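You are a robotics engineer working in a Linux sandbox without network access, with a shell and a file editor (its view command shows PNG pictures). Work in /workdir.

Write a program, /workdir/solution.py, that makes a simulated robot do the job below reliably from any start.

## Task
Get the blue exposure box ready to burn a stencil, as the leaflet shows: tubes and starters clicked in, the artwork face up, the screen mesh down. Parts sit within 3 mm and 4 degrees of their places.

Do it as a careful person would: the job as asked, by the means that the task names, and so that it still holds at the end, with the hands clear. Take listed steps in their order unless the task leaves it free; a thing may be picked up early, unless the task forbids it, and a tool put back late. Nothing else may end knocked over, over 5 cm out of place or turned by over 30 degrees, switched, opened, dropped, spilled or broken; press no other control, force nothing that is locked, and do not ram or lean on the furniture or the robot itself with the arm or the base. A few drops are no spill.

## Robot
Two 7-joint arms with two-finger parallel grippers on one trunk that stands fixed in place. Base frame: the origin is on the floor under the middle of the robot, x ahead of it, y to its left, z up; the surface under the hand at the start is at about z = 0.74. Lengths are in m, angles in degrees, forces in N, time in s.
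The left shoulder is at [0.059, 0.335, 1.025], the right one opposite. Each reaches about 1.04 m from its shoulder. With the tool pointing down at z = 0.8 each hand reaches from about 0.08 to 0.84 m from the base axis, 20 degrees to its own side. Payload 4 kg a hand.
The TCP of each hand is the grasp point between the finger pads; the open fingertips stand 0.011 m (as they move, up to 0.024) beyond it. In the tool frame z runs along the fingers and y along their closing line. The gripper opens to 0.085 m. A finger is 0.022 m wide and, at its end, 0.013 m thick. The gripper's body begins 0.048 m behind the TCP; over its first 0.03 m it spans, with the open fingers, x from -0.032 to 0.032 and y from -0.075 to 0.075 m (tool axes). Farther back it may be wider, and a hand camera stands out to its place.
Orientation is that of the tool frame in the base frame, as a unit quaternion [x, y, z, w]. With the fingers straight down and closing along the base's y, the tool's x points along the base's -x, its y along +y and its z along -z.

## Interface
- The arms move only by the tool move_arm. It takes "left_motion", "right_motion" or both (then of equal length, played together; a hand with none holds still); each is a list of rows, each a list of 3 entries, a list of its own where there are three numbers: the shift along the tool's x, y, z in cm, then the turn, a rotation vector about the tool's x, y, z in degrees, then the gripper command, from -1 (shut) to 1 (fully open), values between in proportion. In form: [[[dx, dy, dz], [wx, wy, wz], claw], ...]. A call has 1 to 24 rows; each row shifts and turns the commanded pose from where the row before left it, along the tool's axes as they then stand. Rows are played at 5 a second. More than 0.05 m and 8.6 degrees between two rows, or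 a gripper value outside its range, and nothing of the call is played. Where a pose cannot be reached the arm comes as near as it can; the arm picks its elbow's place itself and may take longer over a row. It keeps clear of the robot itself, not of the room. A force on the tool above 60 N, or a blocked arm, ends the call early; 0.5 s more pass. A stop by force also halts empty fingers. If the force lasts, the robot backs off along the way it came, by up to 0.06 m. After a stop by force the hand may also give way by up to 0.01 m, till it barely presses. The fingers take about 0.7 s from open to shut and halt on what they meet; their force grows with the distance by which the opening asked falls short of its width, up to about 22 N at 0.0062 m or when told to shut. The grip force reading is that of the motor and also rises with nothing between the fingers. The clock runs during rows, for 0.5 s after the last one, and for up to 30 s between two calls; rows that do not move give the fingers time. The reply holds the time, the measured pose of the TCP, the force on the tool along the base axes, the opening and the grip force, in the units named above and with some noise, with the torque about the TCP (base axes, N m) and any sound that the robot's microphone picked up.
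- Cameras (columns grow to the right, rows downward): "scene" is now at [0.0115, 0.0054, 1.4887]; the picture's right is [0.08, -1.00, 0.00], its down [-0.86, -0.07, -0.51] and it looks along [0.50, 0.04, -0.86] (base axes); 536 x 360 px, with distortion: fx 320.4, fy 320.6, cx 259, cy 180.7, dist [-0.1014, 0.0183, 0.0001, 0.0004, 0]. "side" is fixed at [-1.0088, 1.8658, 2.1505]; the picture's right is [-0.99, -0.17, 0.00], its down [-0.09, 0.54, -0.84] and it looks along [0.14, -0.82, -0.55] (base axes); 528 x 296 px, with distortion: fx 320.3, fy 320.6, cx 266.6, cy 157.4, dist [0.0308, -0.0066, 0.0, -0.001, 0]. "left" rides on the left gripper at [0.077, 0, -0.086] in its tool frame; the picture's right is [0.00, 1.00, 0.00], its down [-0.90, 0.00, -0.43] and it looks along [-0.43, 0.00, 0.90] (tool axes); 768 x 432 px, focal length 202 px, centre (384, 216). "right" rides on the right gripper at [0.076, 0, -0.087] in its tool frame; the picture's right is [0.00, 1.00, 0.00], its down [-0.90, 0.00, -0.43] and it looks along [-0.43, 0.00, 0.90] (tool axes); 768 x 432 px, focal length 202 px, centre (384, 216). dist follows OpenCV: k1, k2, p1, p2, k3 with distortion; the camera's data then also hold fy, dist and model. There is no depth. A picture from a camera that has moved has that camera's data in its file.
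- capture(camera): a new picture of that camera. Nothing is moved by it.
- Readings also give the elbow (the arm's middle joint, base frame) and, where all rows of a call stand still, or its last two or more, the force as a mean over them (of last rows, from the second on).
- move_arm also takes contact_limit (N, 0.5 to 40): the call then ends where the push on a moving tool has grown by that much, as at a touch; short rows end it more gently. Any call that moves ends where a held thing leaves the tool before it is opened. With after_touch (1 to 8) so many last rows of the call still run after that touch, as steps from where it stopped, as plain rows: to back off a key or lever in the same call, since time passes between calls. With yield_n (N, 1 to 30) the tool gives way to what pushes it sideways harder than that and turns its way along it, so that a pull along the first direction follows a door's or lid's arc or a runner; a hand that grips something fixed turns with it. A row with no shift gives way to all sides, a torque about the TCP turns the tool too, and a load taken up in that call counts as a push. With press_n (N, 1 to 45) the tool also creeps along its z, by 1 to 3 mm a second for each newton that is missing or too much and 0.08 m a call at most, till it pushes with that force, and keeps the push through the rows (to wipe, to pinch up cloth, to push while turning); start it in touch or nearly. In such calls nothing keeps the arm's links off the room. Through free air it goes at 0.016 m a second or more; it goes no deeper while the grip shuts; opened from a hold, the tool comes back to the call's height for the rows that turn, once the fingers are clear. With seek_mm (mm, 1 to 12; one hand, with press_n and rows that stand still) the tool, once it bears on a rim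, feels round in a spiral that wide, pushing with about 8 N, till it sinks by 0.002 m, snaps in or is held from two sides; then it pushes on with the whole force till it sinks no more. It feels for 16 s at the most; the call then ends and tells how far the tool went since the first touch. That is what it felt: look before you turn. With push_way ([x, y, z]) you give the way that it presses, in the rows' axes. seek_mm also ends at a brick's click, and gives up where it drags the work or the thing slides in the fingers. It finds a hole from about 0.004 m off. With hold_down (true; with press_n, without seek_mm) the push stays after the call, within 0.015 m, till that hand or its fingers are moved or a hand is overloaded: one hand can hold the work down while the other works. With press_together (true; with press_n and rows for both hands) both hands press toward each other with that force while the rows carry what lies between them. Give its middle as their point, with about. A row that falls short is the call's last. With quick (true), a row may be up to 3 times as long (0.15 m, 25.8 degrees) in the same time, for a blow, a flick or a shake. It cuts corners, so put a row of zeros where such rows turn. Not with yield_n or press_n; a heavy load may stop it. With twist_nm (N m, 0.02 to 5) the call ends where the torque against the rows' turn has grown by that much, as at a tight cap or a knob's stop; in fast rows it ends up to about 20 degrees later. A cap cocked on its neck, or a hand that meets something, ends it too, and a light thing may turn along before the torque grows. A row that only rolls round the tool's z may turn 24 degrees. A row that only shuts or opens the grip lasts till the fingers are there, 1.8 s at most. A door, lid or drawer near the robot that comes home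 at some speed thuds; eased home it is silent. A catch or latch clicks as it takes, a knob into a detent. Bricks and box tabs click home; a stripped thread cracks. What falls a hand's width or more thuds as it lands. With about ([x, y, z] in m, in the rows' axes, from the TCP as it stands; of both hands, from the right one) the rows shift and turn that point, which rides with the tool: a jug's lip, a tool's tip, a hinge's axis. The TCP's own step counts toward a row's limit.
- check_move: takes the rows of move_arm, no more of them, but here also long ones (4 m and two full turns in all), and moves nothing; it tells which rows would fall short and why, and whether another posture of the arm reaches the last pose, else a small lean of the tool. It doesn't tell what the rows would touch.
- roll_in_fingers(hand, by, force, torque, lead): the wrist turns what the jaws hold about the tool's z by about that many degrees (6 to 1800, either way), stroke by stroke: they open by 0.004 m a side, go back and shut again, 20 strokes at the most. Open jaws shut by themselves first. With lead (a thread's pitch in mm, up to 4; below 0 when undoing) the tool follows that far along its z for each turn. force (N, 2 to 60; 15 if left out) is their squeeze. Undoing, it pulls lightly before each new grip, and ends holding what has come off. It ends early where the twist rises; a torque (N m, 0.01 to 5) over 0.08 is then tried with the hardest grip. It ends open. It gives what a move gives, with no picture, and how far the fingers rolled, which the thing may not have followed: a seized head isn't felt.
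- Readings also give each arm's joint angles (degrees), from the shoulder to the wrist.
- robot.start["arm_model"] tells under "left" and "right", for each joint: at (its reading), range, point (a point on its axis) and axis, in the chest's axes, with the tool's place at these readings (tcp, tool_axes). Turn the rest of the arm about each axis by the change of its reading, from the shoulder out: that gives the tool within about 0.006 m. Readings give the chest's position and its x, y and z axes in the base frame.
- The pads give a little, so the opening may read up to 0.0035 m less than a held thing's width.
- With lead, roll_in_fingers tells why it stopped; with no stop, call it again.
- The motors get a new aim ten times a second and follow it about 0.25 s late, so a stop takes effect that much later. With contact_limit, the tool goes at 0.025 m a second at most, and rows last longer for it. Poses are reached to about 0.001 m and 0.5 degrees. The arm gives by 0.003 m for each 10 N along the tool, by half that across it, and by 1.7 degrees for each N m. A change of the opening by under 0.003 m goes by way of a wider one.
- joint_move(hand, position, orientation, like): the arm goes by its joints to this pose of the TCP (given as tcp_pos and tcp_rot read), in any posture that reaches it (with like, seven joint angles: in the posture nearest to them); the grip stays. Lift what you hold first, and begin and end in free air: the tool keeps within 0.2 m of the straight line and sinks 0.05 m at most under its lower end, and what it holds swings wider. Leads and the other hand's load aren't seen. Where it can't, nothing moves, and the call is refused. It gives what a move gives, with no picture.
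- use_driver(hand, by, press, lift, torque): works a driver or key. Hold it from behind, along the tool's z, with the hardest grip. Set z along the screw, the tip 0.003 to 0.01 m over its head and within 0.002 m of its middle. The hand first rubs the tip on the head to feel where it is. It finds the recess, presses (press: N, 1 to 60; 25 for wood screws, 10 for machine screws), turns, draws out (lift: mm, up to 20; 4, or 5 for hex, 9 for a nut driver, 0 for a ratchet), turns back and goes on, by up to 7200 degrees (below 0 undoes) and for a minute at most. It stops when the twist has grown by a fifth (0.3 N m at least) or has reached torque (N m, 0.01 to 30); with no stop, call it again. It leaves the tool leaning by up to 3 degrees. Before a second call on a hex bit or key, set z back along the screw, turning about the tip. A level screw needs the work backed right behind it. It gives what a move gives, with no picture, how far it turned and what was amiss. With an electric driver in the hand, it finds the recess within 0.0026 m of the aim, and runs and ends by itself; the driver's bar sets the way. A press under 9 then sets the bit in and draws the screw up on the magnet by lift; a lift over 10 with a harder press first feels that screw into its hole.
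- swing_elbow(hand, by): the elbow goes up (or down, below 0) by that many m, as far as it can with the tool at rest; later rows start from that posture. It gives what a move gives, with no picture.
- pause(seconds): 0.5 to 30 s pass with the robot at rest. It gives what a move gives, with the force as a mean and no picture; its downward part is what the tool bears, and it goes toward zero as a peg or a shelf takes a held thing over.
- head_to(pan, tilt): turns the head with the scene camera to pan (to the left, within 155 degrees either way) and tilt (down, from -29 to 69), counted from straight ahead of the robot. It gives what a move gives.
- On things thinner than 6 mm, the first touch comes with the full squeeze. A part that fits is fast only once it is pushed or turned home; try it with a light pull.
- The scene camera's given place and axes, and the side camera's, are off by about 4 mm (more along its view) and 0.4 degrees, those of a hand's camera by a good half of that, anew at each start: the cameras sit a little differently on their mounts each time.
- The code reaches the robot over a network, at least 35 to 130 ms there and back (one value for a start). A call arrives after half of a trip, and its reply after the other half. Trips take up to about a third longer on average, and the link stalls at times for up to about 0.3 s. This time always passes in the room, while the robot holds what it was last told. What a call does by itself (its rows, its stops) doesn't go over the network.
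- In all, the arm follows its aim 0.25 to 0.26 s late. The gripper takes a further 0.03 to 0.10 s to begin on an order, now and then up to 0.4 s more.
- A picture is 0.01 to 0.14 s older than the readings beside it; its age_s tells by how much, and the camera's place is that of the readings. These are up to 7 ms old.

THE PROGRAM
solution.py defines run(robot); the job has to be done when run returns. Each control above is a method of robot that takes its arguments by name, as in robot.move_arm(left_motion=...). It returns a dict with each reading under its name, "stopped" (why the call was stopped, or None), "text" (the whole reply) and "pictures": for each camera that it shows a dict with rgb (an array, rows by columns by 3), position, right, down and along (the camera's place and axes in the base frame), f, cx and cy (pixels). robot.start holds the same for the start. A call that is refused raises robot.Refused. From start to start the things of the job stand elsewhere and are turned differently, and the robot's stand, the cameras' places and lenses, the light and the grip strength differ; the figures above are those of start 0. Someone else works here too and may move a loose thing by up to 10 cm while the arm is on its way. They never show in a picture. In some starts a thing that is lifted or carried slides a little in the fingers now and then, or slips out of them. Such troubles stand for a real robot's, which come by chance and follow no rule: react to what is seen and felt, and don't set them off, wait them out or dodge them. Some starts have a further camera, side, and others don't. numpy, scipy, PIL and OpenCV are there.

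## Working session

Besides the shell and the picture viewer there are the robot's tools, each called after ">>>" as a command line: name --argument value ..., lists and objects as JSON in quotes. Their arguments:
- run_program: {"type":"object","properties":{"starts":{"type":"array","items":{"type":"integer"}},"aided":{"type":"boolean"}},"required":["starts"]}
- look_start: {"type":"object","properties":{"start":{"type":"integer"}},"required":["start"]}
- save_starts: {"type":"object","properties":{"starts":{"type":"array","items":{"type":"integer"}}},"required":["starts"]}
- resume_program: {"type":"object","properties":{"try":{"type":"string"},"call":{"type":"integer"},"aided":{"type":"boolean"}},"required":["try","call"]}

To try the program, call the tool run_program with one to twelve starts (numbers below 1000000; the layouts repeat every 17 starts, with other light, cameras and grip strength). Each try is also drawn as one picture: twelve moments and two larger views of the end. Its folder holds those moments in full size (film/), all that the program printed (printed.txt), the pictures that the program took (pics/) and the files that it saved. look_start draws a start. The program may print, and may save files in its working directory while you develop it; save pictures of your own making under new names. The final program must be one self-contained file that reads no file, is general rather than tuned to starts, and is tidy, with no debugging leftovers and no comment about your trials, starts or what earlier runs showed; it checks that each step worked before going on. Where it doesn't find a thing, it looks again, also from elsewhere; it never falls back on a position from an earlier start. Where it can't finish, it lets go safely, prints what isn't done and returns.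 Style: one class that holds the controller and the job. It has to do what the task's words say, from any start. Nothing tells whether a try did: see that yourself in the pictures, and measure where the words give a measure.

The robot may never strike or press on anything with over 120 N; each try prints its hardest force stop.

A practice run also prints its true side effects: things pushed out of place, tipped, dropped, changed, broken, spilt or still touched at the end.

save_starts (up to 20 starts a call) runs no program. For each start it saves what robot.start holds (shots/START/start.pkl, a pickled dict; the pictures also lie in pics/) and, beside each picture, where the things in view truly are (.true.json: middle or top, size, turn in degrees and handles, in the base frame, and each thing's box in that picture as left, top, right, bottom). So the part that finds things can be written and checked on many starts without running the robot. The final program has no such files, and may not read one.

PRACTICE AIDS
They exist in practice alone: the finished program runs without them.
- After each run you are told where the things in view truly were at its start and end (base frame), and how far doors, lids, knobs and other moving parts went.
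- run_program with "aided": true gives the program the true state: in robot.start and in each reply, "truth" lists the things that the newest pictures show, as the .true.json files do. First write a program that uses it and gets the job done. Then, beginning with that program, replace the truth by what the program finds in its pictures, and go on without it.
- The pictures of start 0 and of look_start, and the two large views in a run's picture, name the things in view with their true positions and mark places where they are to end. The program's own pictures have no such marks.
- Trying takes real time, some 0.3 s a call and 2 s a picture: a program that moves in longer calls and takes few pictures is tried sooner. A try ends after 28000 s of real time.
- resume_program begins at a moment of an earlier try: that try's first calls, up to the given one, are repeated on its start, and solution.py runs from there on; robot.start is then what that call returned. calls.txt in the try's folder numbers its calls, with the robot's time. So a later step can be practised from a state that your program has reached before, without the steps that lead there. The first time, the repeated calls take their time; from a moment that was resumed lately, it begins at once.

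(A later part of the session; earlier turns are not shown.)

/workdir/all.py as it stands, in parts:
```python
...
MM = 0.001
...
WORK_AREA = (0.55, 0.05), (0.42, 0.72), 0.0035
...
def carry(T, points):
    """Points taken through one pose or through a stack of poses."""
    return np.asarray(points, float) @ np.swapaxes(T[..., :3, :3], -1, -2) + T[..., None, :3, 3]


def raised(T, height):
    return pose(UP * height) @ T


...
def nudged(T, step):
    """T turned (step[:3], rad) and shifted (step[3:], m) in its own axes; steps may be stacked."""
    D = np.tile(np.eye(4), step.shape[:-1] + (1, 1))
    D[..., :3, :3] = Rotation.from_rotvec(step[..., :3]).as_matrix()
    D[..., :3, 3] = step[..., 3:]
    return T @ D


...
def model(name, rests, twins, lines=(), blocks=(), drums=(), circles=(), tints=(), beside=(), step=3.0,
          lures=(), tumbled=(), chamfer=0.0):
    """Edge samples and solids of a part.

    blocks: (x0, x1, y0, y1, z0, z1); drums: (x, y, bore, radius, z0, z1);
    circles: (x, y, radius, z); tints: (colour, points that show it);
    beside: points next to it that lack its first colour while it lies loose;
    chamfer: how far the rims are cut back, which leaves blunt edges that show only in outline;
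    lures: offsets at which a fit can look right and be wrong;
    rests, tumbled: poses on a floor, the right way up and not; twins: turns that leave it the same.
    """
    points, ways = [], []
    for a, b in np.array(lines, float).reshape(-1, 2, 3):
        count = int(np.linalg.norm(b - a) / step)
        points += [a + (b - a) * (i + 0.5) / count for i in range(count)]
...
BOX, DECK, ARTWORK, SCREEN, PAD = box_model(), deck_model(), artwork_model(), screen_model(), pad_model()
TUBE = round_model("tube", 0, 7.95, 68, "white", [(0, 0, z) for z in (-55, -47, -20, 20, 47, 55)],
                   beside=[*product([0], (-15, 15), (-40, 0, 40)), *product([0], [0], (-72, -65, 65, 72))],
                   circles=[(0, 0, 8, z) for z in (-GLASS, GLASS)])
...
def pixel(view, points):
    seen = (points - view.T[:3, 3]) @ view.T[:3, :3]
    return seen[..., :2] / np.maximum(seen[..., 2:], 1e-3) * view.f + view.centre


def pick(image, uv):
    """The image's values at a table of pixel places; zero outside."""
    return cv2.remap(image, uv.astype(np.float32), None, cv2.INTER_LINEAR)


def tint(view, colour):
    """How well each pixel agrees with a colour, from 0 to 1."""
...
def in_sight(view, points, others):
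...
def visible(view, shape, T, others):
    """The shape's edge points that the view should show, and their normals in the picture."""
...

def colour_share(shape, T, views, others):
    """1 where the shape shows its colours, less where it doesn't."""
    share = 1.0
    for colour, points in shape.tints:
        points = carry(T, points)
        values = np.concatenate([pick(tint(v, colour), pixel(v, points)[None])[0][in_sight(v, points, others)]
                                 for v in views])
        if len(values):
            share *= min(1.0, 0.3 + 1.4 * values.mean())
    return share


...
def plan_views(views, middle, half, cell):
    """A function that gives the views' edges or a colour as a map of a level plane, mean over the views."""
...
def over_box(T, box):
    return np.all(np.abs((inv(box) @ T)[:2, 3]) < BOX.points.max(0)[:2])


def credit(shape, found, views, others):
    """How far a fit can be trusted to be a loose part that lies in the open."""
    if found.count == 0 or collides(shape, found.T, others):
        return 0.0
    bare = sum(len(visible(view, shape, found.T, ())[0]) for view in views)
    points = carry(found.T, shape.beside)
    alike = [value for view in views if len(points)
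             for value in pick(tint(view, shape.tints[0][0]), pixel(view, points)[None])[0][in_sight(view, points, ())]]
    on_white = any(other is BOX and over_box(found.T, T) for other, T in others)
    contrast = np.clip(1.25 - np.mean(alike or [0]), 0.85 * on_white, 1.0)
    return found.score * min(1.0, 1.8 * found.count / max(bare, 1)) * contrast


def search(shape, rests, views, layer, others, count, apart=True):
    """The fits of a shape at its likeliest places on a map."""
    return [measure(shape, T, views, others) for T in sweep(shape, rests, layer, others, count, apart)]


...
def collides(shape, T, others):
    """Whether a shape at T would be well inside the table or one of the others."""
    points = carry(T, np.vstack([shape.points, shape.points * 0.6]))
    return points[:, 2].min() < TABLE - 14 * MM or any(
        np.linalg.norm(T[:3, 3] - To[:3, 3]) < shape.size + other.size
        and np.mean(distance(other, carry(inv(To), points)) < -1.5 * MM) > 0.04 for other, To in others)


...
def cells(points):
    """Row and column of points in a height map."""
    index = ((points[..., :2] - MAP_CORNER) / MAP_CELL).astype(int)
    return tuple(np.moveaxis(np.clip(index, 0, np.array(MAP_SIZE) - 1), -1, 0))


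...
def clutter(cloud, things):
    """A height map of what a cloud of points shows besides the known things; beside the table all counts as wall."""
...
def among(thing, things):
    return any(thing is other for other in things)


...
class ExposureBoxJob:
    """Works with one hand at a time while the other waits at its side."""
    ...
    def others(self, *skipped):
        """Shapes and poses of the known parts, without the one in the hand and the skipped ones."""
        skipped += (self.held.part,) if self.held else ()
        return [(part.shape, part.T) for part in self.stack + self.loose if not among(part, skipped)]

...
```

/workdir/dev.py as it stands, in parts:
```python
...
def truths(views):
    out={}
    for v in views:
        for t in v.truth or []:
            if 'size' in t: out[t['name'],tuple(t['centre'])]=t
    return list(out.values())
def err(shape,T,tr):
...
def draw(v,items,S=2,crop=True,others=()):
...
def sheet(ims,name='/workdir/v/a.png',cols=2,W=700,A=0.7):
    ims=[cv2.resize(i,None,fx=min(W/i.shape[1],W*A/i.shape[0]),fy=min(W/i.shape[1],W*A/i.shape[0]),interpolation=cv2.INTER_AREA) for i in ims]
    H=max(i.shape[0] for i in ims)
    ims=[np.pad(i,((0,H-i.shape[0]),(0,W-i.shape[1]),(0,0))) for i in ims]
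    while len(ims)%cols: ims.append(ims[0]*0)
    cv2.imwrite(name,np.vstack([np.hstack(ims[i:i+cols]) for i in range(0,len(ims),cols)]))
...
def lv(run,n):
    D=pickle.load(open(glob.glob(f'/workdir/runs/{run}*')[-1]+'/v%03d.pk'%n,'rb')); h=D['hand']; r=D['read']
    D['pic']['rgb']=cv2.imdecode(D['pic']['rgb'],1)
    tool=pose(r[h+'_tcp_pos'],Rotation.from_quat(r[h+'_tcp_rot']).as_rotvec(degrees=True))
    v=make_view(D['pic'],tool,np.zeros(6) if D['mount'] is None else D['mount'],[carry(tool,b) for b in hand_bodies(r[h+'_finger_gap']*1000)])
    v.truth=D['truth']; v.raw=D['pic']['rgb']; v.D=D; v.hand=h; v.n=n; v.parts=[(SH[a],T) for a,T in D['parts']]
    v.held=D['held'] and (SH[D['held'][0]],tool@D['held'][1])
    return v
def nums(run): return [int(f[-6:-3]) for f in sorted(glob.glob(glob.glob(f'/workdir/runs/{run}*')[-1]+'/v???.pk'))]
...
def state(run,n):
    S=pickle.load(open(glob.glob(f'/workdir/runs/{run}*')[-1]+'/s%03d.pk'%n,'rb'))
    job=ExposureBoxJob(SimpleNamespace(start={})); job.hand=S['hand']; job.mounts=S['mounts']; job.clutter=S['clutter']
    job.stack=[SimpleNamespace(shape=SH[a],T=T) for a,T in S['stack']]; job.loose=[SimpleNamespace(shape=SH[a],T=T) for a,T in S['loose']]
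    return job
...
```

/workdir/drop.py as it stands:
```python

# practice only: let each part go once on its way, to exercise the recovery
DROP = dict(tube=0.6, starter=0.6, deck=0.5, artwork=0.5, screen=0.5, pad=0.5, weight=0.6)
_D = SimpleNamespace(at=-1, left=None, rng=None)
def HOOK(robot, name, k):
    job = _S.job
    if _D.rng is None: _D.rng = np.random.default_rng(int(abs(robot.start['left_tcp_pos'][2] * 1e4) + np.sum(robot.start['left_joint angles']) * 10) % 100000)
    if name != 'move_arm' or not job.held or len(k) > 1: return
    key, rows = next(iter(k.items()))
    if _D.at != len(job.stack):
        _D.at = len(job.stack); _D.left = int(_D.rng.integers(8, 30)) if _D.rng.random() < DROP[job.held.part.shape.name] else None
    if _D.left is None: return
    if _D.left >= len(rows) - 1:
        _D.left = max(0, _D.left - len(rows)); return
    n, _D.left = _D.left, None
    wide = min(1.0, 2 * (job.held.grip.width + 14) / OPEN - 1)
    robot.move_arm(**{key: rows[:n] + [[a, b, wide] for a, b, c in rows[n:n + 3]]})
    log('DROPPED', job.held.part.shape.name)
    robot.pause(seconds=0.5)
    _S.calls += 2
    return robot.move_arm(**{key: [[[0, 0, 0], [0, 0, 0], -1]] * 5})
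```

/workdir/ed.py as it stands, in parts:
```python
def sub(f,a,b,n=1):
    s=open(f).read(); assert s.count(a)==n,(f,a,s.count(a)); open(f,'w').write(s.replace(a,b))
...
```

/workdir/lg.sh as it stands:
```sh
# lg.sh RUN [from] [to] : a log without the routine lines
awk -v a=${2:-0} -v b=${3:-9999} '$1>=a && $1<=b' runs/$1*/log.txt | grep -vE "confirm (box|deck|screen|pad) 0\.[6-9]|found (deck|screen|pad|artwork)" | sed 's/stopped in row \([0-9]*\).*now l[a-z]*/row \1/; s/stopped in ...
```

```bash
cd /workdir && W=170 sh lg.sh 028_start81 70 235; echo; W=170 sh lg.sh 028_start84 120 250
```

```text
 73    swing [ 60  50  39  52 -29  85 -90] [ 53  48  17  52 -13  82 -99]
 75 mount right [-0.0 -0.1 0.1|-1.8 0.6 2.2]
 75 found tube 0.45 [ 0.41 -0.02  0.75] up -0.10 e(-1.2 1.6 -1.4)
 75 found tube 0.41 [ 0.79 -0.06  0.74] up 0.07 e(370.1 -38.2 -10.3)
 75 found weight 0.88 [0.45 0.6  0.75] up 1.00 e(1.0 0.2 1.1)
 75 found weight 0.82 [0.55 0.59 0.75] up 1.00 e(0.3 -1.0 1.8)
 75 found starter 0.84 [ 0.37 -0.15  0.76] up 1.00 e(-2.6 1.2 -0.6)
 75 found starter 0.79 [ 0.44 -0.38  0.76] up 1.00 e(-2.2 1.7 0.7)
 75 plan tube left 4.2 [-0.02  0.    0.  ] gc 0.0 tilt 6 roll -44
 86  confirm tube 0.65 305 [-0.1 -1.9 17.3|-0.3 -1.1 0.3] e(-0.1 2.0 -1.1)
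 86 plan tube left 7.2 [-0.02  0.    0.  ] gc 0.0 tilt 4 roll -45
 88  confirm tube 0.69 457 [-0.1 -0.3 1.0|0.2 -0.2 0.1] e(-0.0 2.1 -1.4)
 92  at grip False [-0.0 -0.1 0.2|-0.3 0.4 0.7]
 93  gap 15.7
 97   held 0.64 [0.2 -0.3 0.0|0.5 -0.8 -0.2] | 0.66 0.71  124 tp(1.1 -0.4 -1.3) tilt 24
 99   held 0.61 [0.0 -0.6 0.2|1.0 -0.2 -0.2] | 0.62 0.67  122 tp(1.5 -0.2 -1.2) tilt 24
102   held 0.72 [0.2 -0.7 0.0|1.1 -0.7 -0.2] | 0.44 0.74  124 tp(1.7 -0.2 -1.6) tilt 24
106  hover [-0.3 0.1 -0.1|0.2 -0.4 -0.0] tilt 15 roll 11
107     > {'cl': 4} heard: snap / row 14 F [0.6, -0.2, 0.5]
107  down True True h -0.6 [0.2 -0.4 0.2|-0.5 -0.0 0.6]
108   held 0.57 [0.2 -0.3 -0.1|1.2 -0.5 -0.1] | 0.43 0.65  123 tp(1.4 -0.2 -1.3) tilt 24
108  in seat 0.9 mm 0.1 deg h -0.8
115  confirm tube 0.57 304 [0.4 2.0 0.0|-1.9 0.4 -0.8] e(0.5 0.3 0.8)
115 CHECK tube 1.4 mm 2.1 deg [ 0.3 -0.3  1.3] [ 0.3 -0.3] True
115 plan tube left 50.8 [-0.02  0.    0.02] gc 0.8 tilt 27 roll -62
115 stroke right 7.4 [-1.   -0.07  0.  ] 0.017 tilt 24 roll -19
125  confirm tube 0.18 286 [0.5 -1.8 -0.4|2.9 1.9 -24.7] e(211.5 -282.6 -37.3)
125 SETBACK the tube isn't where it was
136 found tube 0.38 [ 0.79 -0.06  0.74] up 0.00 e(212.4 -258.5 -34.3)
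136 plan tube right 57.0 [-0.02  0.    0.01] gc 1.4 tilt 25 roll 73
136 stroke right 11.4 [-1.   -0.04  0.  ] 0.009000000000000001 tilt 24 roll -19
137    swing [ 36  51  37  50 -28  86 -98] [  29   49   17   50  -13   83 -105]
143  confirm tube 0.21 276 [0.5 1.1 0.2|0.6 -0.1 -0.7] e(212.7 -259.2 -34.8)
143 SETBACK the tube isn't where it was
155 found tube 0.39 [ 0.77 -0.06  0.79] up -0.07 e(195.3 -254.9 14.0)
155 plan tube left 9.8 [-0.02  0.    0.01] gc 0.4 tilt 22 roll -56
167  confirm tube 0.26 304 [-3.5 1.7 0.2|2.1 -4.8 -3.8] e(200.4 -258.4 12.1)
167 SETBACK the tube isn't where it was
178 found tube 0.35 [ 0.77 -0.04  0.79] up 0.04 e(196.6 -234.5 12.5)
178 plan tube right 11.0 [-0.02  0.    0.  ] gc 0.0 tilt 14 roll 65
188  confirm tube 0.16 305 [2.7 9.2 -8.9|17.8 -15.3 -8.5] e(211.5 -242.6 -5.9)
188 SETBACK the tube isn't where it was
232 stack box 0.72 e(-0.1 0.9 -0.1)
232 found weight 0.86 [0.45 0.6  0.75] up 1.00 e(0.9 0.1 1.4)
232 found weight 0.77 [0.55 0.59 0.75] up 1.00 e(0.5 0.1 0.4)
232 found starter 0.82 [ 0.37 -0.15  0.76] up 1.00 e(-2.3 1.4 0.1)
232 found starter 0.79 [ 0.44 -0.38  0.76] up 1.00 e(-2.7 1.3 0.3)
232 found tube 0.44 [ 0.45 -0.27  0.76] up -0.00 e(-1.3 1.7 0.8)
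232 plan tube right 7.2 [-0.02  0.    0.  ] gc 0.0 tilt 4 roll -16

120  confirm tube 0.76 438 [-0.1 -0.1 0.4|-0.1 -0.1 0.1] e(0.4 -0.6 1.0)
124  at grip False [-0.1 0.3 -0.2|0.6 -0.5 -0.1]
125  gap 16.1
129   held 0.81 [-0.3 -0.4 -0.1|-0.3 1.1 -0.2] | 0.48 0.85  110 tp(0.1 0.5 1.3) tilt 12
131   held 0.73 [-0.4 -0.3 -0.1|-0.4 1.3 -0.2] | 0.53 0.61  110 tp(0.7 -0.1 1.5) tilt 12
134   held 0.69 [-0.3 -0.3 -0.1|-0.0 1.0 -0.0] | 0.51 0.74  111 tp(0.4 0.4 1.1) tilt 12
138  hover [-0.2 -0.2 -0.0|0.5 -0.3 -0.7] tilt 7 roll 44
139     > {'cl': 4} heard: snap / row 14 F [0.5, -0.3, 1.4]
139  down True True h 1.7 [-0.2 0.1 0.0|0.4 0.2 -1.6]
140   held 0.62 [-0.4 -0.2 -0.0|-0.4 1.2 0.0] | 0.47 0.72  111 tp(-0.4 0.0 1.0) tilt 12
140  in seat 1.7 mm 0.3 deg h 1.7
141     > {} heard: pop F [-0.2, -0.4, 0.1]
145     > {'cl': 8} heard: snap F [-1.4, -1.3, 4.8]
151  confirm tube 0.60 304 [0.2 -0.9 -0.1|1.0 0.5 -0.2] e(0.6 -0.5 1.0)
151 CHECK tube 0.7 mm 1.2 deg [-0.1 -0.1  0.6] [-0.1 -0.1] True
151 plan starter left 1.4 [0.   0.   0.02] gc 0.0 tilt 0 roll -99
163  confirm starter 0.84 256 [-0.0 0.1 -11.6|-1.0 0.5 0.5] e(-1.1 -0.1 1.1)
163 plan starter left 4.4 [0.   0.   0.02] gc 0.0 tilt 0 roll -13
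166  confirm starter 0.85 384 [0.0 0.0 0.1|0.0 0.1 -0.4] e(-1.0 -0.0 0.7)
170  at grip False [0.1 -0.2 0.2|-1.3 -0.0 0.1]
171  gap 20.6
175   held 0.44 [-0.2 -0.1 0.0|0.9 0.3 0.1] | 0.83 0.87 MOVED [-0.1 -0.1 0.0|-0.2 0.6 2.5] 46 tp(0.0 0.5 2.5) tilt 0
177   held 0.68 [0.2 0.1 -0.0|-0.2 -0.3 -0.0] | 0.67 0.81  48 tp(0.7 -1.3 -0.1) tilt 0
180   held 0.75 [-0.1 -0.0 0.0|-0.5 -0.1 -0.0] | 0.71 0.75  47 tp(0.8 -0.7 -0.3) tilt 0
184  hover [-0.2 -0.2 0.4|0.6 -0.3 0.3] tilt 0 roll -2
185     > {'cl': 4} row 6 F [-0.4, 0.3, -0.3]
185  down True False h 5.8 [-0.1 -0.1 0.3|-0.2 -0.4 -5.8]
186   held 0.57 [0.0 0.0 0.0|-0.2 -0.0 0.0] | 0.56 0.59  47 tp(0.4 -1.1 -0.4) tilt 0
186  in seat 5.8 mm 0.1 deg h 5.7
189   held 0.83 [-0.0 -0.0 0.0|-0.1 -0.0 0.0] | 0.79 0.83  46 tp(0.5 -0.7 -0.1) tilt 0
191   held 0.70 [0.3 0.1 -0.0|0.1 -0.3 -0.0] | 0.69 0.77  47 tp(0.4 -0.6 0.4) tilt 0
194   held 0.75 [-0.3 -0.0 0.0|-0.4 0.1 0.0] | 0.73 0.78  47 tp(0.2 -0.4 0.1) tilt 0
198  hover [-0.0 -0.2 0.1|0.0 0.0 0.7] tilt 0 roll -2
199     > {'cl': 4} heard: snap / row 9 F [-0.3, 0.2, -0.9]
199  down True True h -0.6 [-0.2 -0.1 0.1|-0.3 0.2 0.6]
200   held 0.68 [-0.0 0.0 0.0|-0.5 0.1 -0.0] | 0.69 0.72  31 tp(1.0 -0.6 0.2) tilt 0
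200  in seat 0.7 mm 0.0 deg h -0.6
207  confirm starter 0.50 223 [-7.7 -2.6 0.1|1.6 -2.6 2.4] e(0.8 -1.9 2.6)
207 CHECK starter 3.3 mm 8.1 deg [ 2.2 -1.9  1.6] [ 2.2 -1.9] True
207 plan starter left 4.3 [0.   0.   0.03] gc 1.0 tilt 8 roll 6
211  confirm starter 0.52 240 [-0.3 -1.3 0.0|-0.1 0.1 -3.7] e(1.0 -2.3 -1.1)
211 plan starter left 7.5 [0.   0.   0.03] gc 1.0 tilt 9 roll 6
213  confirm starter 0.59 348 [0.7 0.3 -0.0|0.3 0.1 1.2] e(1.1 -1.9 0.1)
217  at grip False [0.1 0.2 -0.0|-0.1 0.1 0.5]
218     > {} heard: pop F [1.5, 2.2, 0.3]
218  gap 20.9
221   held 0.51 [-0.2 -0.1 -0.0|-1.2 0.5 -0.0] | 0.09 0.73  54 tp(-1.6 0.3 -0.2) tilt 7
223   held 0.48 [-0.1 -0.1 -0.0|-1.7 0.2 -0.1] | 0.12 0.80 MOVED [1.4 -7.4 -0.1|0.1 0.4 0.3] 49 tp(-2.0 0.2 -0.2) tilt 7
226   held 0.63 [-0.3 0.1 -0.0|0.1 0.5 -0.0] | 0.62 0.67  51 tp(1.5 0.4 0.4) tilt 1
230  hover [0.0 -0.1 0.2|-0.4 0.5 -0.2] tilt 7 roll 13
231  down False False h -0.3 [0.1 -0.0 -0.4|0.3 0.5 0.3]
232     > {'press_n': 12} heard: snap F [-4.0, 1.6, 12.0]
232  press True h -1.2
233   held 0.48 [-0.0 0.0 -0.0|-0.0 0.3 0.0] | 0.51 0.53  36 tp(1.7 0.2 0.0) tilt 0
233  in seat 1.3 mm 0.3 deg h -1.2
240  confirm starter 0.51 225 [1.4 0.6 0.1|0.4 -0.2 0.1] e(-1.3 0.2 -0.2)
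240 CHECK starter 0.9 mm 1.6 deg [-0.   0.3 -0.8] [-0.   0.3] True
240 plan starter right 0.9 [0.   0.   0.02] gc 0.0 tilt 1 roll -55
249  confirm starter 0.84 257 [0.1 -0.5 -0.6|0.1 0.5 0.1] e(0.4 -0.4 -0.7)
249 plan starter right 3.9 [0.   0.   0.02] gc 0.0 tilt 0 roll 42
```

```bash
cd /workdir && cat > q23.py <<'E'
from dev import *
run=sys.argv[1]
ns=nums(run); d=glob.glob(f'/workdir/runs/{run}*')[-1]
s0=int(sorted(glob.glob(d+'/s???.pk'))[0][-6:-3]); job=state(run,s0)
vs=[lv(run,n) for n in ns[:12:2]]
for v in vs: v.T=nudged(v.given,job.mounts[v.hand])
tr=truths(vs)
tubes=[p for p in job.loose if p.shape is TUBE]
job.loose=[p for p in job.loose if among(p.shape,(DECK,SCREEN,PAD,ARTWORK))]; others=job.others()
table=plan_views(vs,*WORK_AREA)
fits=search(TUBE,[raised(T,f) for T in TUBE.rests for f in (0,0.008,0.016)],vs,table,others,24)
for f in fits:
    c=credit(TUBE,f,vs,others); pts=carry(f.T,TUBE.beside)
    al=np.array([np.where(in_sight(v,pts,()),pick(tint(v,'white'),pixel(v,pts)[None])[0],np.nan) for v in vs])
    print('%.2f s%.2f n%d a%.2f b%.2f e%.2f'%(c,f.score,f.count,np.nanmean(al[:,:3]),np.nanmean(al[:,3:6]),np.nanmean(al[:,6:])),f.T[:3,3],err(TUBE,f.T,tr)[0].round(), 'clutter %.3f'%job.clutter[cells(carry(f.T,TUBE.points))].max())
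sheet([draw(v,[(TUBE,p.T) for p in tubes],crop=False) for v in (vs[2],vs[4],vs[5],vs[1])],W=760)
E
python -W ignore q23.py 028_start81
```

```text
0.45 s0.45 n372 a0.04 b0.01 e0.55 [ 0.41 -0.02  0.75] [-1.  1. -1.] clutter 0.000
0.34 s0.40 n432 a0.31 b0.35 e0.52 [ 0.45 -0.27  0.76] [-2.  2.  1.] clutter 0.000
0.34 s0.39 n425 a0.22 b0.33 e0.52 [ 0.44 -0.27  0.76] [-2.  3.  2.] clutter 0.000
0.33 s0.36 n399 a0.04 b0.04 e0.78 [ 0.41 -0.02  0.75] [-1. -3. -1.] clutter 0.000
0.45 s0.45 n372 a0.04 b0.01 e0.56 [ 0.41 -0.02  0.75] [-1.  2. -1.] clutter 0.000
0.15 s0.15 n380 a0.00 b0.00 e0.01 [0.6  0.33 0.75] [189. 349.  -2.] clutter 0.000
0.40 s0.40 n434 a0.01 b0.01 e0.55 [ 0.45 -0.27  0.76] [-1.  2.  2.] clutter 0.000
0.00 s0.39 n213 a0.32 b0.72 e0.29 [0.47 0.41 0.75] [ 53. 428.  -7.] clutter 0.000
0.41 s0.43 n374 a0.48 b0.02 e0.41 [ 0.79 -0.06  0.74] [370. -38. -10.] clutter 0.000
0.00 s0.31 n367 a0.59 b0.01 e0.01 [0.43 0.41 0.76] [ 16. 428.  10.] clutter 0.000
0.28 s0.29 n421 a0.58 b0.43 e0.02 [0.78 0.24 0.75] [369. 263.   0.] clutter 0.793
0.00 s0.36 n108 a0.02 b0.00 e0.05 [ 0.72 -0.21  0.76] [271.  59.  -1.] clutter 0.000
0.00 s0.00 n0 a0.00 b0.00 e0.00 [0.65 0.49 0.76] [233. 509.  11.] clutter 0.000
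0.00 s0.00 n0 a0.00 b0.00 e0.01 [0.64 0.45 0.76] [226. 471.  11.] clutter 0.000
0.22 s0.23 n396 a0.30 b0.02 e0.55 [ 0.78 -0.02  0.75] [368.  -2.  -1.] clutter 0.000
0.00 s0.11 n244 a0.00 b0.00 e0.01 [ 0.7  -0.26  0.77] [254.   8.   9.] clutter 0.000
0.10 s0.10 n273 a0.17 b0.00 e0.04 [ 0.66 -0.15  0.76] [217. 121.   4.] clutter 0.000
0.11 s0.11 n375 a0.00 b0.00 e0.01 [0.64 0.33 0.76] [229. 349.   2.] clutter 0.000
0.00 s0.12 n131 a0.00 b0.00 e0.00 [ 0.68 -0.29  0.75] [231. -21.  -3.] clutter 0.000
0.00 s0.18 n261 a0.91 b0.11 e0.53 [0.53 0.09 0.76] [112. 109.   7.] clutter 0.000
0.22 s0.24 n387 a0.24 b0.02 e0.64 [0.78 0.01 0.76] [361.  27.   3.] clutter 0.000
0.08 s0.08 n411 a0.01 b0.01 e0.00 [0.34 0.04 0.74] [-71.  64. -11.] clutter 0.000
0.11 s0.11 n296 a0.01 b0.00 e0.02 [0.62 0.4  0.75] [203. 419.  -2.] clutter 0.000
0.08 s0.08 n414 a0.01 b0.00 e0.00 [ 0.34 -0.25  0.74] [-103.   22.  -13.] clutter 0.000
```

View /workdir/v/a.png

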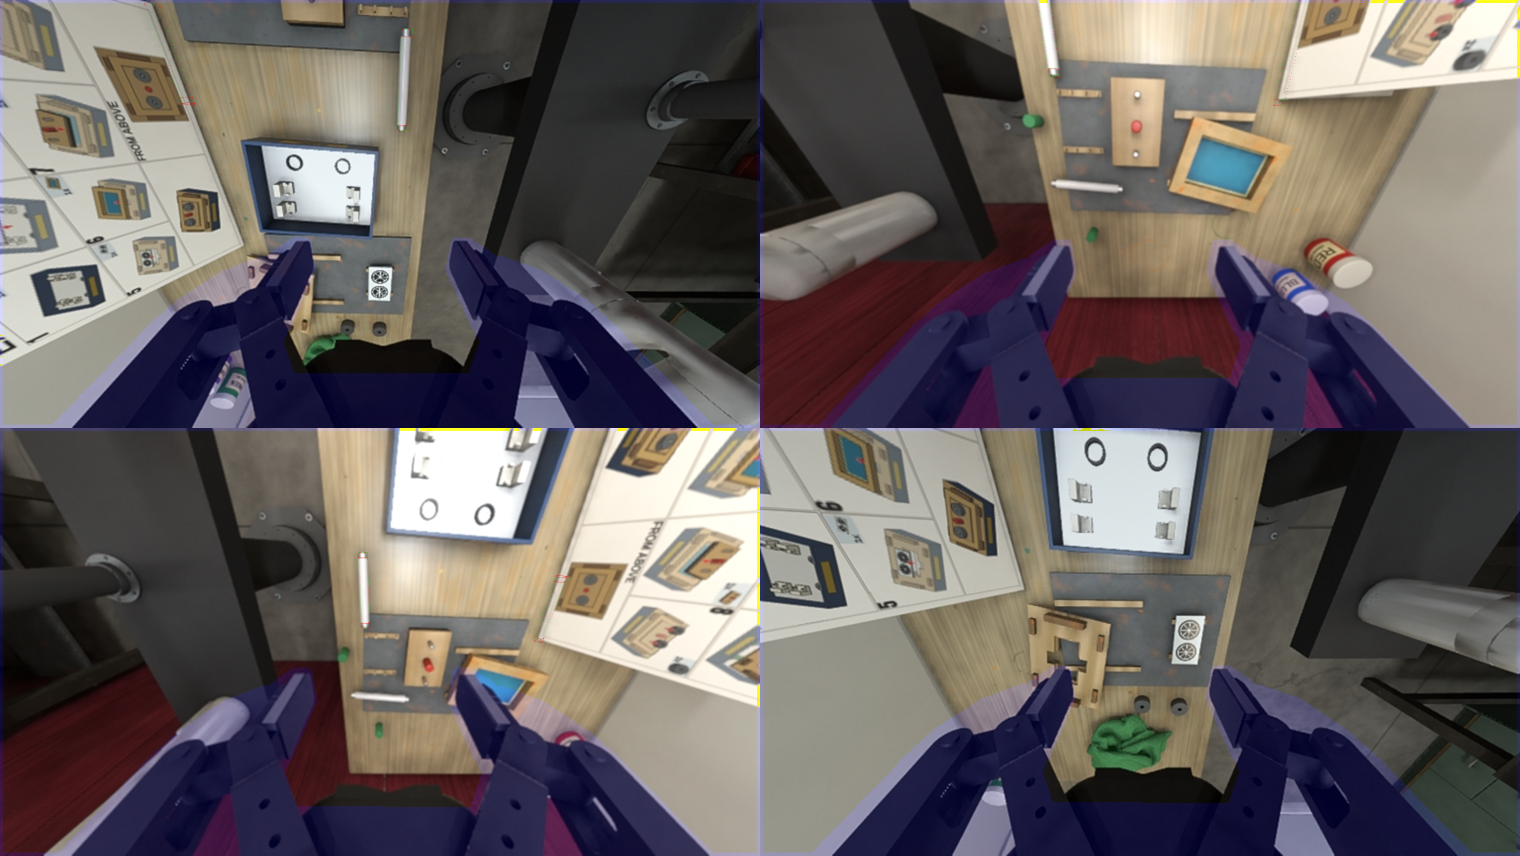

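```bash
cd /workdir && cat > t13.py <<'E'
from dev import *
for run in sys.argv[1:]:
    ns=nums(run); d=glob.glob(f'/workdir/runs/{run}*')[-1]
    s0=int(sorted(glob.glob(d+'/s???.pk'))[0][-6:-3]); job=state(run,s0)
    vs=[lv(run,n) for n in ns[:12:2]]
    for v in vs: v.T=nudged(v.given,job.mounts[v.hand])
    tr=truths(vs)
    job.loose=[p for p in job.loose if among(p.shape,(DECK,SCREEN,PAD,ARTWORK))]; others=job.others()
    table=plan_views(vs,*WORK_AREA)
    fits=search(TUBE,[raised(T,f) for T in TUBE.rests for f in (0,0.008,0.016)],vs,table,others,12)
    out=[]; seen=[]
    for c,f in sorted(((credit(TUBE,f,vs,others),f) for f in fits),key=first,reverse=True):
        if c<0.22 or collides(TUBE,f.T,seen): continue
        seen.append((TUBE,f.T))
        T=min(f.T@TUBE.twins,key=lambda T:T[2,0])
        pts=carry(T,np.array([(0,y,z) for y in (-15,15) for z in (-40,0,40)]+[(0,y,z) for z in (-75,75) for y in (-4,0,4)])*MM)
        al=np.array([np.where(in_sight(v,pts,()),pick(tint(v,'white'),pixel(v,pts)[None])[0],np.nan) for v in vs])
        e=err(TUBE,f.T,tr)[0]
        out.append('%s%.2f(%s)'%('*' if np.linalg.norm(e)<15 else 'G',c,' '.join('%2.0f'%(100*np.nanmean(al[:,i:i+3])) for i in (0,3,6,9))))
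    print(run[-2:],*out,flush=True)
E
(timeout 570 python -W ignore t13.py 027_start75 027_start76 027_start77 027_start78 027_start79 027_start80 024_start69 024_start70 024_start71 028_start81 028_start82 028_start83 015_start51 015_start52 015_start53 > o1.txt 2>&1 & timeout 570 python -W ignore t13.py 024_start72 024_start73 024_start74 023_start63 023_start64 023_start65 023_start66 023_start67 023_start68 028_start84 028_start85 028_start75 015_start54 015_start55 015_start56 > o2.txt 2>&1; wait; cat o1.txt o2.txt)
```

```text
75 *0.54( 0  0  1  0) *0.51( 6  2  0  3) G0.39(52  2  2 45) G0.24( 2  0 10  2)
76 *0.48( 3  9  1  3) *0.45( 4  1  0  1) *0.36( 3 10  1  3)
77 *0.64( 0  0  4  0) *0.44(19 19  3 20) G0.37(29  2  2 76) G0.36(28  2 19 38) G0.28(50 75  0  2)
78 *0.54( 0  1  1  1) *0.48( 2  1  2  0) G0.36(31 57  0  2) G0.25(24  1 31 66)
79 *0.55( 0  0  0  2) *0.50( 1  2  2  4)
80 *0.56( 0  0  0  0) *0.43( 3  1  0  0) G0.26( 0  2  0  2)
69 *0.60( 0  0  0  0) *0.59( 2  0  0  0) G0.36(49  1  2 36) G0.25(50 56  2  0) G0.24(90  0 99  0)
70 *0.62(15 11  4 17) *0.43(32 19 21  5) G0.35(55  3  3 47)
71 *0.51( 0  1  0  1) *0.40( 4  1  1  1)
81 *0.45( 4  1  1  4) G0.41( 2 47 55  2) *0.40( 7  1  2  0) G0.28(58 43  0  2)
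82 *0.52( 3  3  3  7) *0.44( 4  0  0  1)
83 *0.60( 0  1  1 19) *0.52(10 14 12  2) G0.38(47  1  1 30) G0.27( 2 78  2 47)
51 *0.54( 1  1 13 24) *0.50( 0  2  0  0)
52 *0.62( 0  0  0  0) *0.61( 0  0  0  0) G0.22(26  1  1 12)
53 *0.62( 2  1  2  1) *0.40(28 16 30  4) G0.38(62  3  3 57) G0.31(32 65  3 62) G0.28(69 44  0  1)
72 *0.52( 0  0  0  0) *0.44( 6  5  5  1)
73 *0.49( 0  1  0  1) *0.39(19 23  5  2) G0.33(41  1 63  2) G0.31(40  1  2 35)
74 *0.59( 0  0  0  0) *0.57( 0  0  0  0) G0.36(18 52  0  2)
63 *0.50(12  2  0  0) *0.47( 0  1  0  0) G0.25(22  1 32  1)
64 *0.54( 1  1  0  1) *0.42( 0  0  0  0)
65 *0.59( 1  1  2  1) *0.48( 5  6 12 17)
66 *0.52( 1  3  8 16) *0.48(12 10  6  2) G0.35(41  1  2 22)
67 *0.59( 2  2  3  1) *0.54(15  3  4 47) G0.42(39  2  2 38) G0.32( 1 72  0 11) G0.27(58  1  0  9)
68 *0.64( 0  0  0  0) *0.52( 0  0  0  0)
84 *0.61( 3  1  2 22) *0.60( 0  0  0  0) G0.32( 0 64  0 33) G0.28(51  0  0 25)
85 *0.56( 0  0  1  0) *0.49( 0  1  1  0)
75 *0.54( 0  0  1  0) *0.49( 6  2  0  4) G0.39(53  1  2 43)
54 *0.50( 0  2  0  0) *0.37( 1  4  1  1) G0.29(55  2  2 50) G0.28( 4 67  0 100)
55 *0.55( 0  0  0  1) *0.49(19 13 17  2) G0.44(37  1  1 48) G0.41( 2 10  1  2)
56 *0.52( 0  0  0  1) *0.43( 9 14  2  1)
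```

```bash
cd /workdir && cp -r src src_028 && cat ed.py && cat > e12.py <<'E'
from ed import *
sub(A,"""beside=[*product([0], (-15, 15), (-40, 0, 40)), *product([0], [0], (-72, -65, 65, 72))],""",
"""beside=[*product([0], (-15, 15), (-40, 0, 40)), *product([0], [0], (-78, -75, -72, 72, 75, 78))],""")
sub(A,"beside: points next to it that lack its first colour while it lies loose;","beside: points next to it, three to a side, that lack its first colour while it lies loose;")
sub(B,"""    points = carry(found.T, shape.beside)
    alike = [value for view in views if len(points)
             for value in pick(tint(view, shape.tints[0][0]), pixel(view, points)[None])[0][in_sight(view, points, ())]]
    on_white = any(other is BOX and over_box(found.T, T) for other, T in others)
    contrast = np.clip(1.25 - np.mean(alike or [0]), 0.85 * on_white, 1.0)
    return found.score * min(1.0, 1.8 * found.count / max(bare, 1)) * contrast
""","""    sides = carry(min(found.T @ shape.twins, key=lambda T: T[2, 0]), shape.beside).reshape(-1, 3, 3)
    alike = max([coloured(points, shape.tints[0][0], views, (), 0.0) for points in sides], default=0.0)
    on_white = any(other is BOX and over_box(found.T, T) for other, T in others)
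    contrast = np.clip(1.15 - alike, 0.85 if on_white else 0.6, 1.0)
    return found.score * min(1.0, 1.8 * found.count / max(bare, 1)) * contrast
""")
sub(B,'''def colour_share(shape, T, views, others):
    """1 where the shape shows its colours, less where it doesn't."""
    share = 1.0
    for colour, points in shape.tints:
        points = carry(T, points)
        values = np.concatenate([pick(tint(v, colour), pixel(v, points)[None])[0][in_sight(v, points, others)]
                                 for v in views])
        if len(values):
            share *= min(1.0, 0.3 + 1.4 * values.mean())
    return share
''','''def coloured(points, colour, views, others, unseen):
    """How well the views agree with a colour at these points; unseen where none of them is in sight."""
    values = np.concatenate([pick(tint(view, colour), pixel(view, points)[None])[0][in_sight(view, points, others)]
                             for view in views])
    return values.mean() if len(values) else unseen


def colour_share(shape, T, views, others):
    """1 where the shape shows its colours, less where it doesn't."""
    return np.prod([min(1.0, 0.3 + 1.4 * coloured(carry(T, points), colour, views, others, 1.0))
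                    for colour, points in shape.tints])
''')
E
python e12.py && cat > t13.py <<'E'
from dev import *
for run in sys.argv[1:]:
    ns=nums(run); d=glob.glob(f'/workdir/runs/{run}*')[-1]
    s0=int(sorted(glob.glob(d+'/s???.pk'))[0][-6:-3]); job=state(run,s0)
    vs=[lv(run,n) for n in ns[:12:2]]
    for v in vs: v.T=nudged(v.given,job.mounts[v.hand])
    tr=truths(vs)
    job.loose=[p for p in job.loose if among(p.shape,(DECK,SCREEN,PAD,ARTWORK))]; others=job.others()
    table=plan_views(vs,*WORK_AREA)
    fits=search(TUBE,[raised(T,f) for T in TUBE.rests for f in (0,0.008,0.016)],vs,table,others,12)
    out=[]; seen=[]
    for c,f in sorted(((credit(TUBE,f,vs,others),f) for f in fits),key=first,reverse=True):
        if c<0.27 or collides(TUBE,f.T,seen): continue
        seen.append((TUBE,f.T)); e=np.linalg.norm(err(TUBE,f.T,tr)[0])
        out.append('%s%.2f(%.0f)'%('*' if e<15 else 'G',c,e))
    print(run[-2:],*out,end=' | ',flush=True)
E
(timeout 570 python -W ignore t13.py 027_start75 027_start76 027_start77 027_start78 027_start79 027_start80 024_start69 024_start70 024_start71 028_start81 028_start82 028_start83 015_start51 015_start52 015_start53 > o1.txt 2>&1 & timeout 570 python -W ignore t13.py 024_start72 024_start73 024_start74 023_start63 023_start64 023_start65 023_start66 023_start67 023_start68 028_start84 028_start85 028_start75 015_start54 015_start55 015_start56 > o2.txt 2>&1; wait; cat o1.txt o2.txt)
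```

```text
def sub(f,a,b,n=1):
    s=open(f).read(); assert s.count(a)==n,(f,a,s.count(a)); open(f,'w').write(s.replace(a,b))
A,B,C,D=['/workdir/src/'+x for x in ('a_shapes.py','b_vision.py','c_hand.py','d_job.py')]
75 *0.54(3) *0.51(4) G0.35(123) | 76 *0.48(4) *0.45(0) *0.36(12) | 77 *0.64(1) *0.44(3) | 78 *0.54(2) *0.51(1) | 79 *0.55(2) *0.50(1) | 80 *0.57(2) *0.43(6) | 69 *0.60(1) *0.59(2) | 70 *0.63(2) *0.41(1) | 71 *0.51(1) *0.39(2) | 81 *0.45(2) *0.40(3) | 82 *0.54(2) *0.44(2) | 83 *0.58(2) *0.55(1) | 51 *0.52(2) *0.50(1) | 52 *0.62(1) *0.61(3) | 53 *0.62(2) *0.39(2) | 72 *0.52(2) *0.45(4) | 73 *0.49(3) *0.40(6) | 74 *0.59(2) *0.57(2) | 63 *0.50(5) *0.47(1) | 64 *0.54(4) *0.45(2) *0.35(8) | 65 *0.59(1) *0.42(1) | 66 *0.52(3) *0.51(1) | 67 *0.59(2) *0.44(2) G0.31(186) G0.30(367) | 68 *0.64(1) *0.50(2) | 84 *0.60(1) *0.59(2) G0.30(367) | 85 *0.56(3) *0.49(2) | 75 *0.54(3) *0.49(3) | 54 *0.50(3) *0.37(2) | 55 *0.55(2) *0.49(4) G0.41(412) | 56 *0.53(2) *0.45(4) | 
```

```bash
cd /workdir && cat > q23.py <<'E'
from dev import *
ims=[]
for run in sys.argv[1:]:
    ns=nums(run); d=glob.glob(f'/workdir/runs/{run}*')[-1]
    s0=int(sorted(glob.glob(d+'/s???.pk'))[0][-6:-3]); job=state(run,s0)
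    vs=[lv(run,n) for n in ns[:12:2]]
    for v in vs: v.T=nudged(v.given,job.mounts[v.hand])
    tr=truths(vs)
    job.loose=[p for p in job.loose if among(p.shape,(DECK,SCREEN,PAD,ARTWORK))]; others=job.others()
    table=plan_views(vs,*WORK_AREA)
    fits=search(TUBE,[raised(T,f) for T in TUBE.rests for f in (0,0.008,0.016)],vs,table,others,12)
    f=max([f for f in fits if np.linalg.norm(err(TUBE,f.T,tr)[0])>20],key=lambda f:credit(TUBE,f,vs,others))
    print(f.score,f.count,f.T[:3,3],f.T[:3,2])
    v=max(vs,key=lambda v:len(visible(v,TUBE,f.T,others)[0])/np.linalg.norm(v.T[:3,3]-f.T[:3,3]))
    ims.append(draw(v,[(TUBE,f.T)],S=4))
sheet(ims,W=450)
E
python -W ignore q23.py 015_start55 027_start75
```

```text
0.4652841693153538 203 [0.66 0.29 0.76] [1.   0.03 0.05]
0.40747135898108916 369 [0.53 0.05 0.77] [-0.14  0.98  0.12]
```

View /workdir/v/a.png

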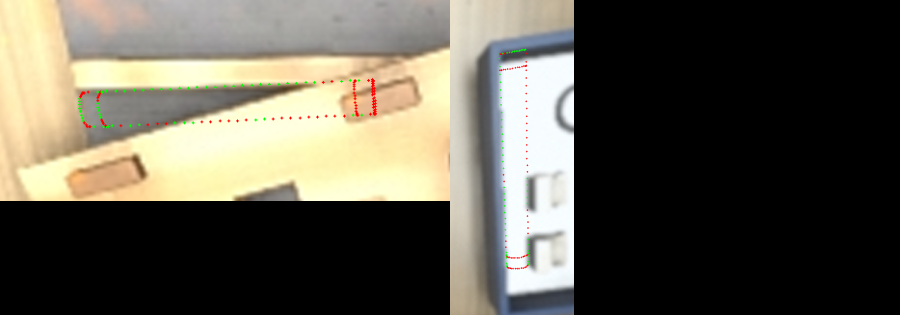

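```bash
cd /workdir && cat build.py && cat > drop2.py <<'E'

DROP.update(tube=0.0, starter=1.0)
TRIES = 8
_install = ExposureBoxJob.advance
class Enough(Exception): pass
def _advance(self, setback):
    if len(self.stack) > 4: raise Enough()
    _install(self, setback)
ExposureBoxJob.advance = _advance
def DEVMAIN(job):
    try: job.run()
    except Enough: print('starters in')
E
python build.py dev drop.py drop2.py
```

```text
import glob,sys
S=''.join(open(f).read() for f in sorted(glob.glob('/workdir/src/*.py')))
if sys.argv[1]=='final': S=''.join(l for l in S.splitlines(True) if '#DEV' not in l)
else: S+=open('/workdir/devtail.py').read()+''.join(open(f).read() for f in sys.argv[2:])
open('/workdir/solution.py','w').write(S); compile(S,'solution.py','exec'); print(len(S.splitlines()),'lines')
1786 lines
```

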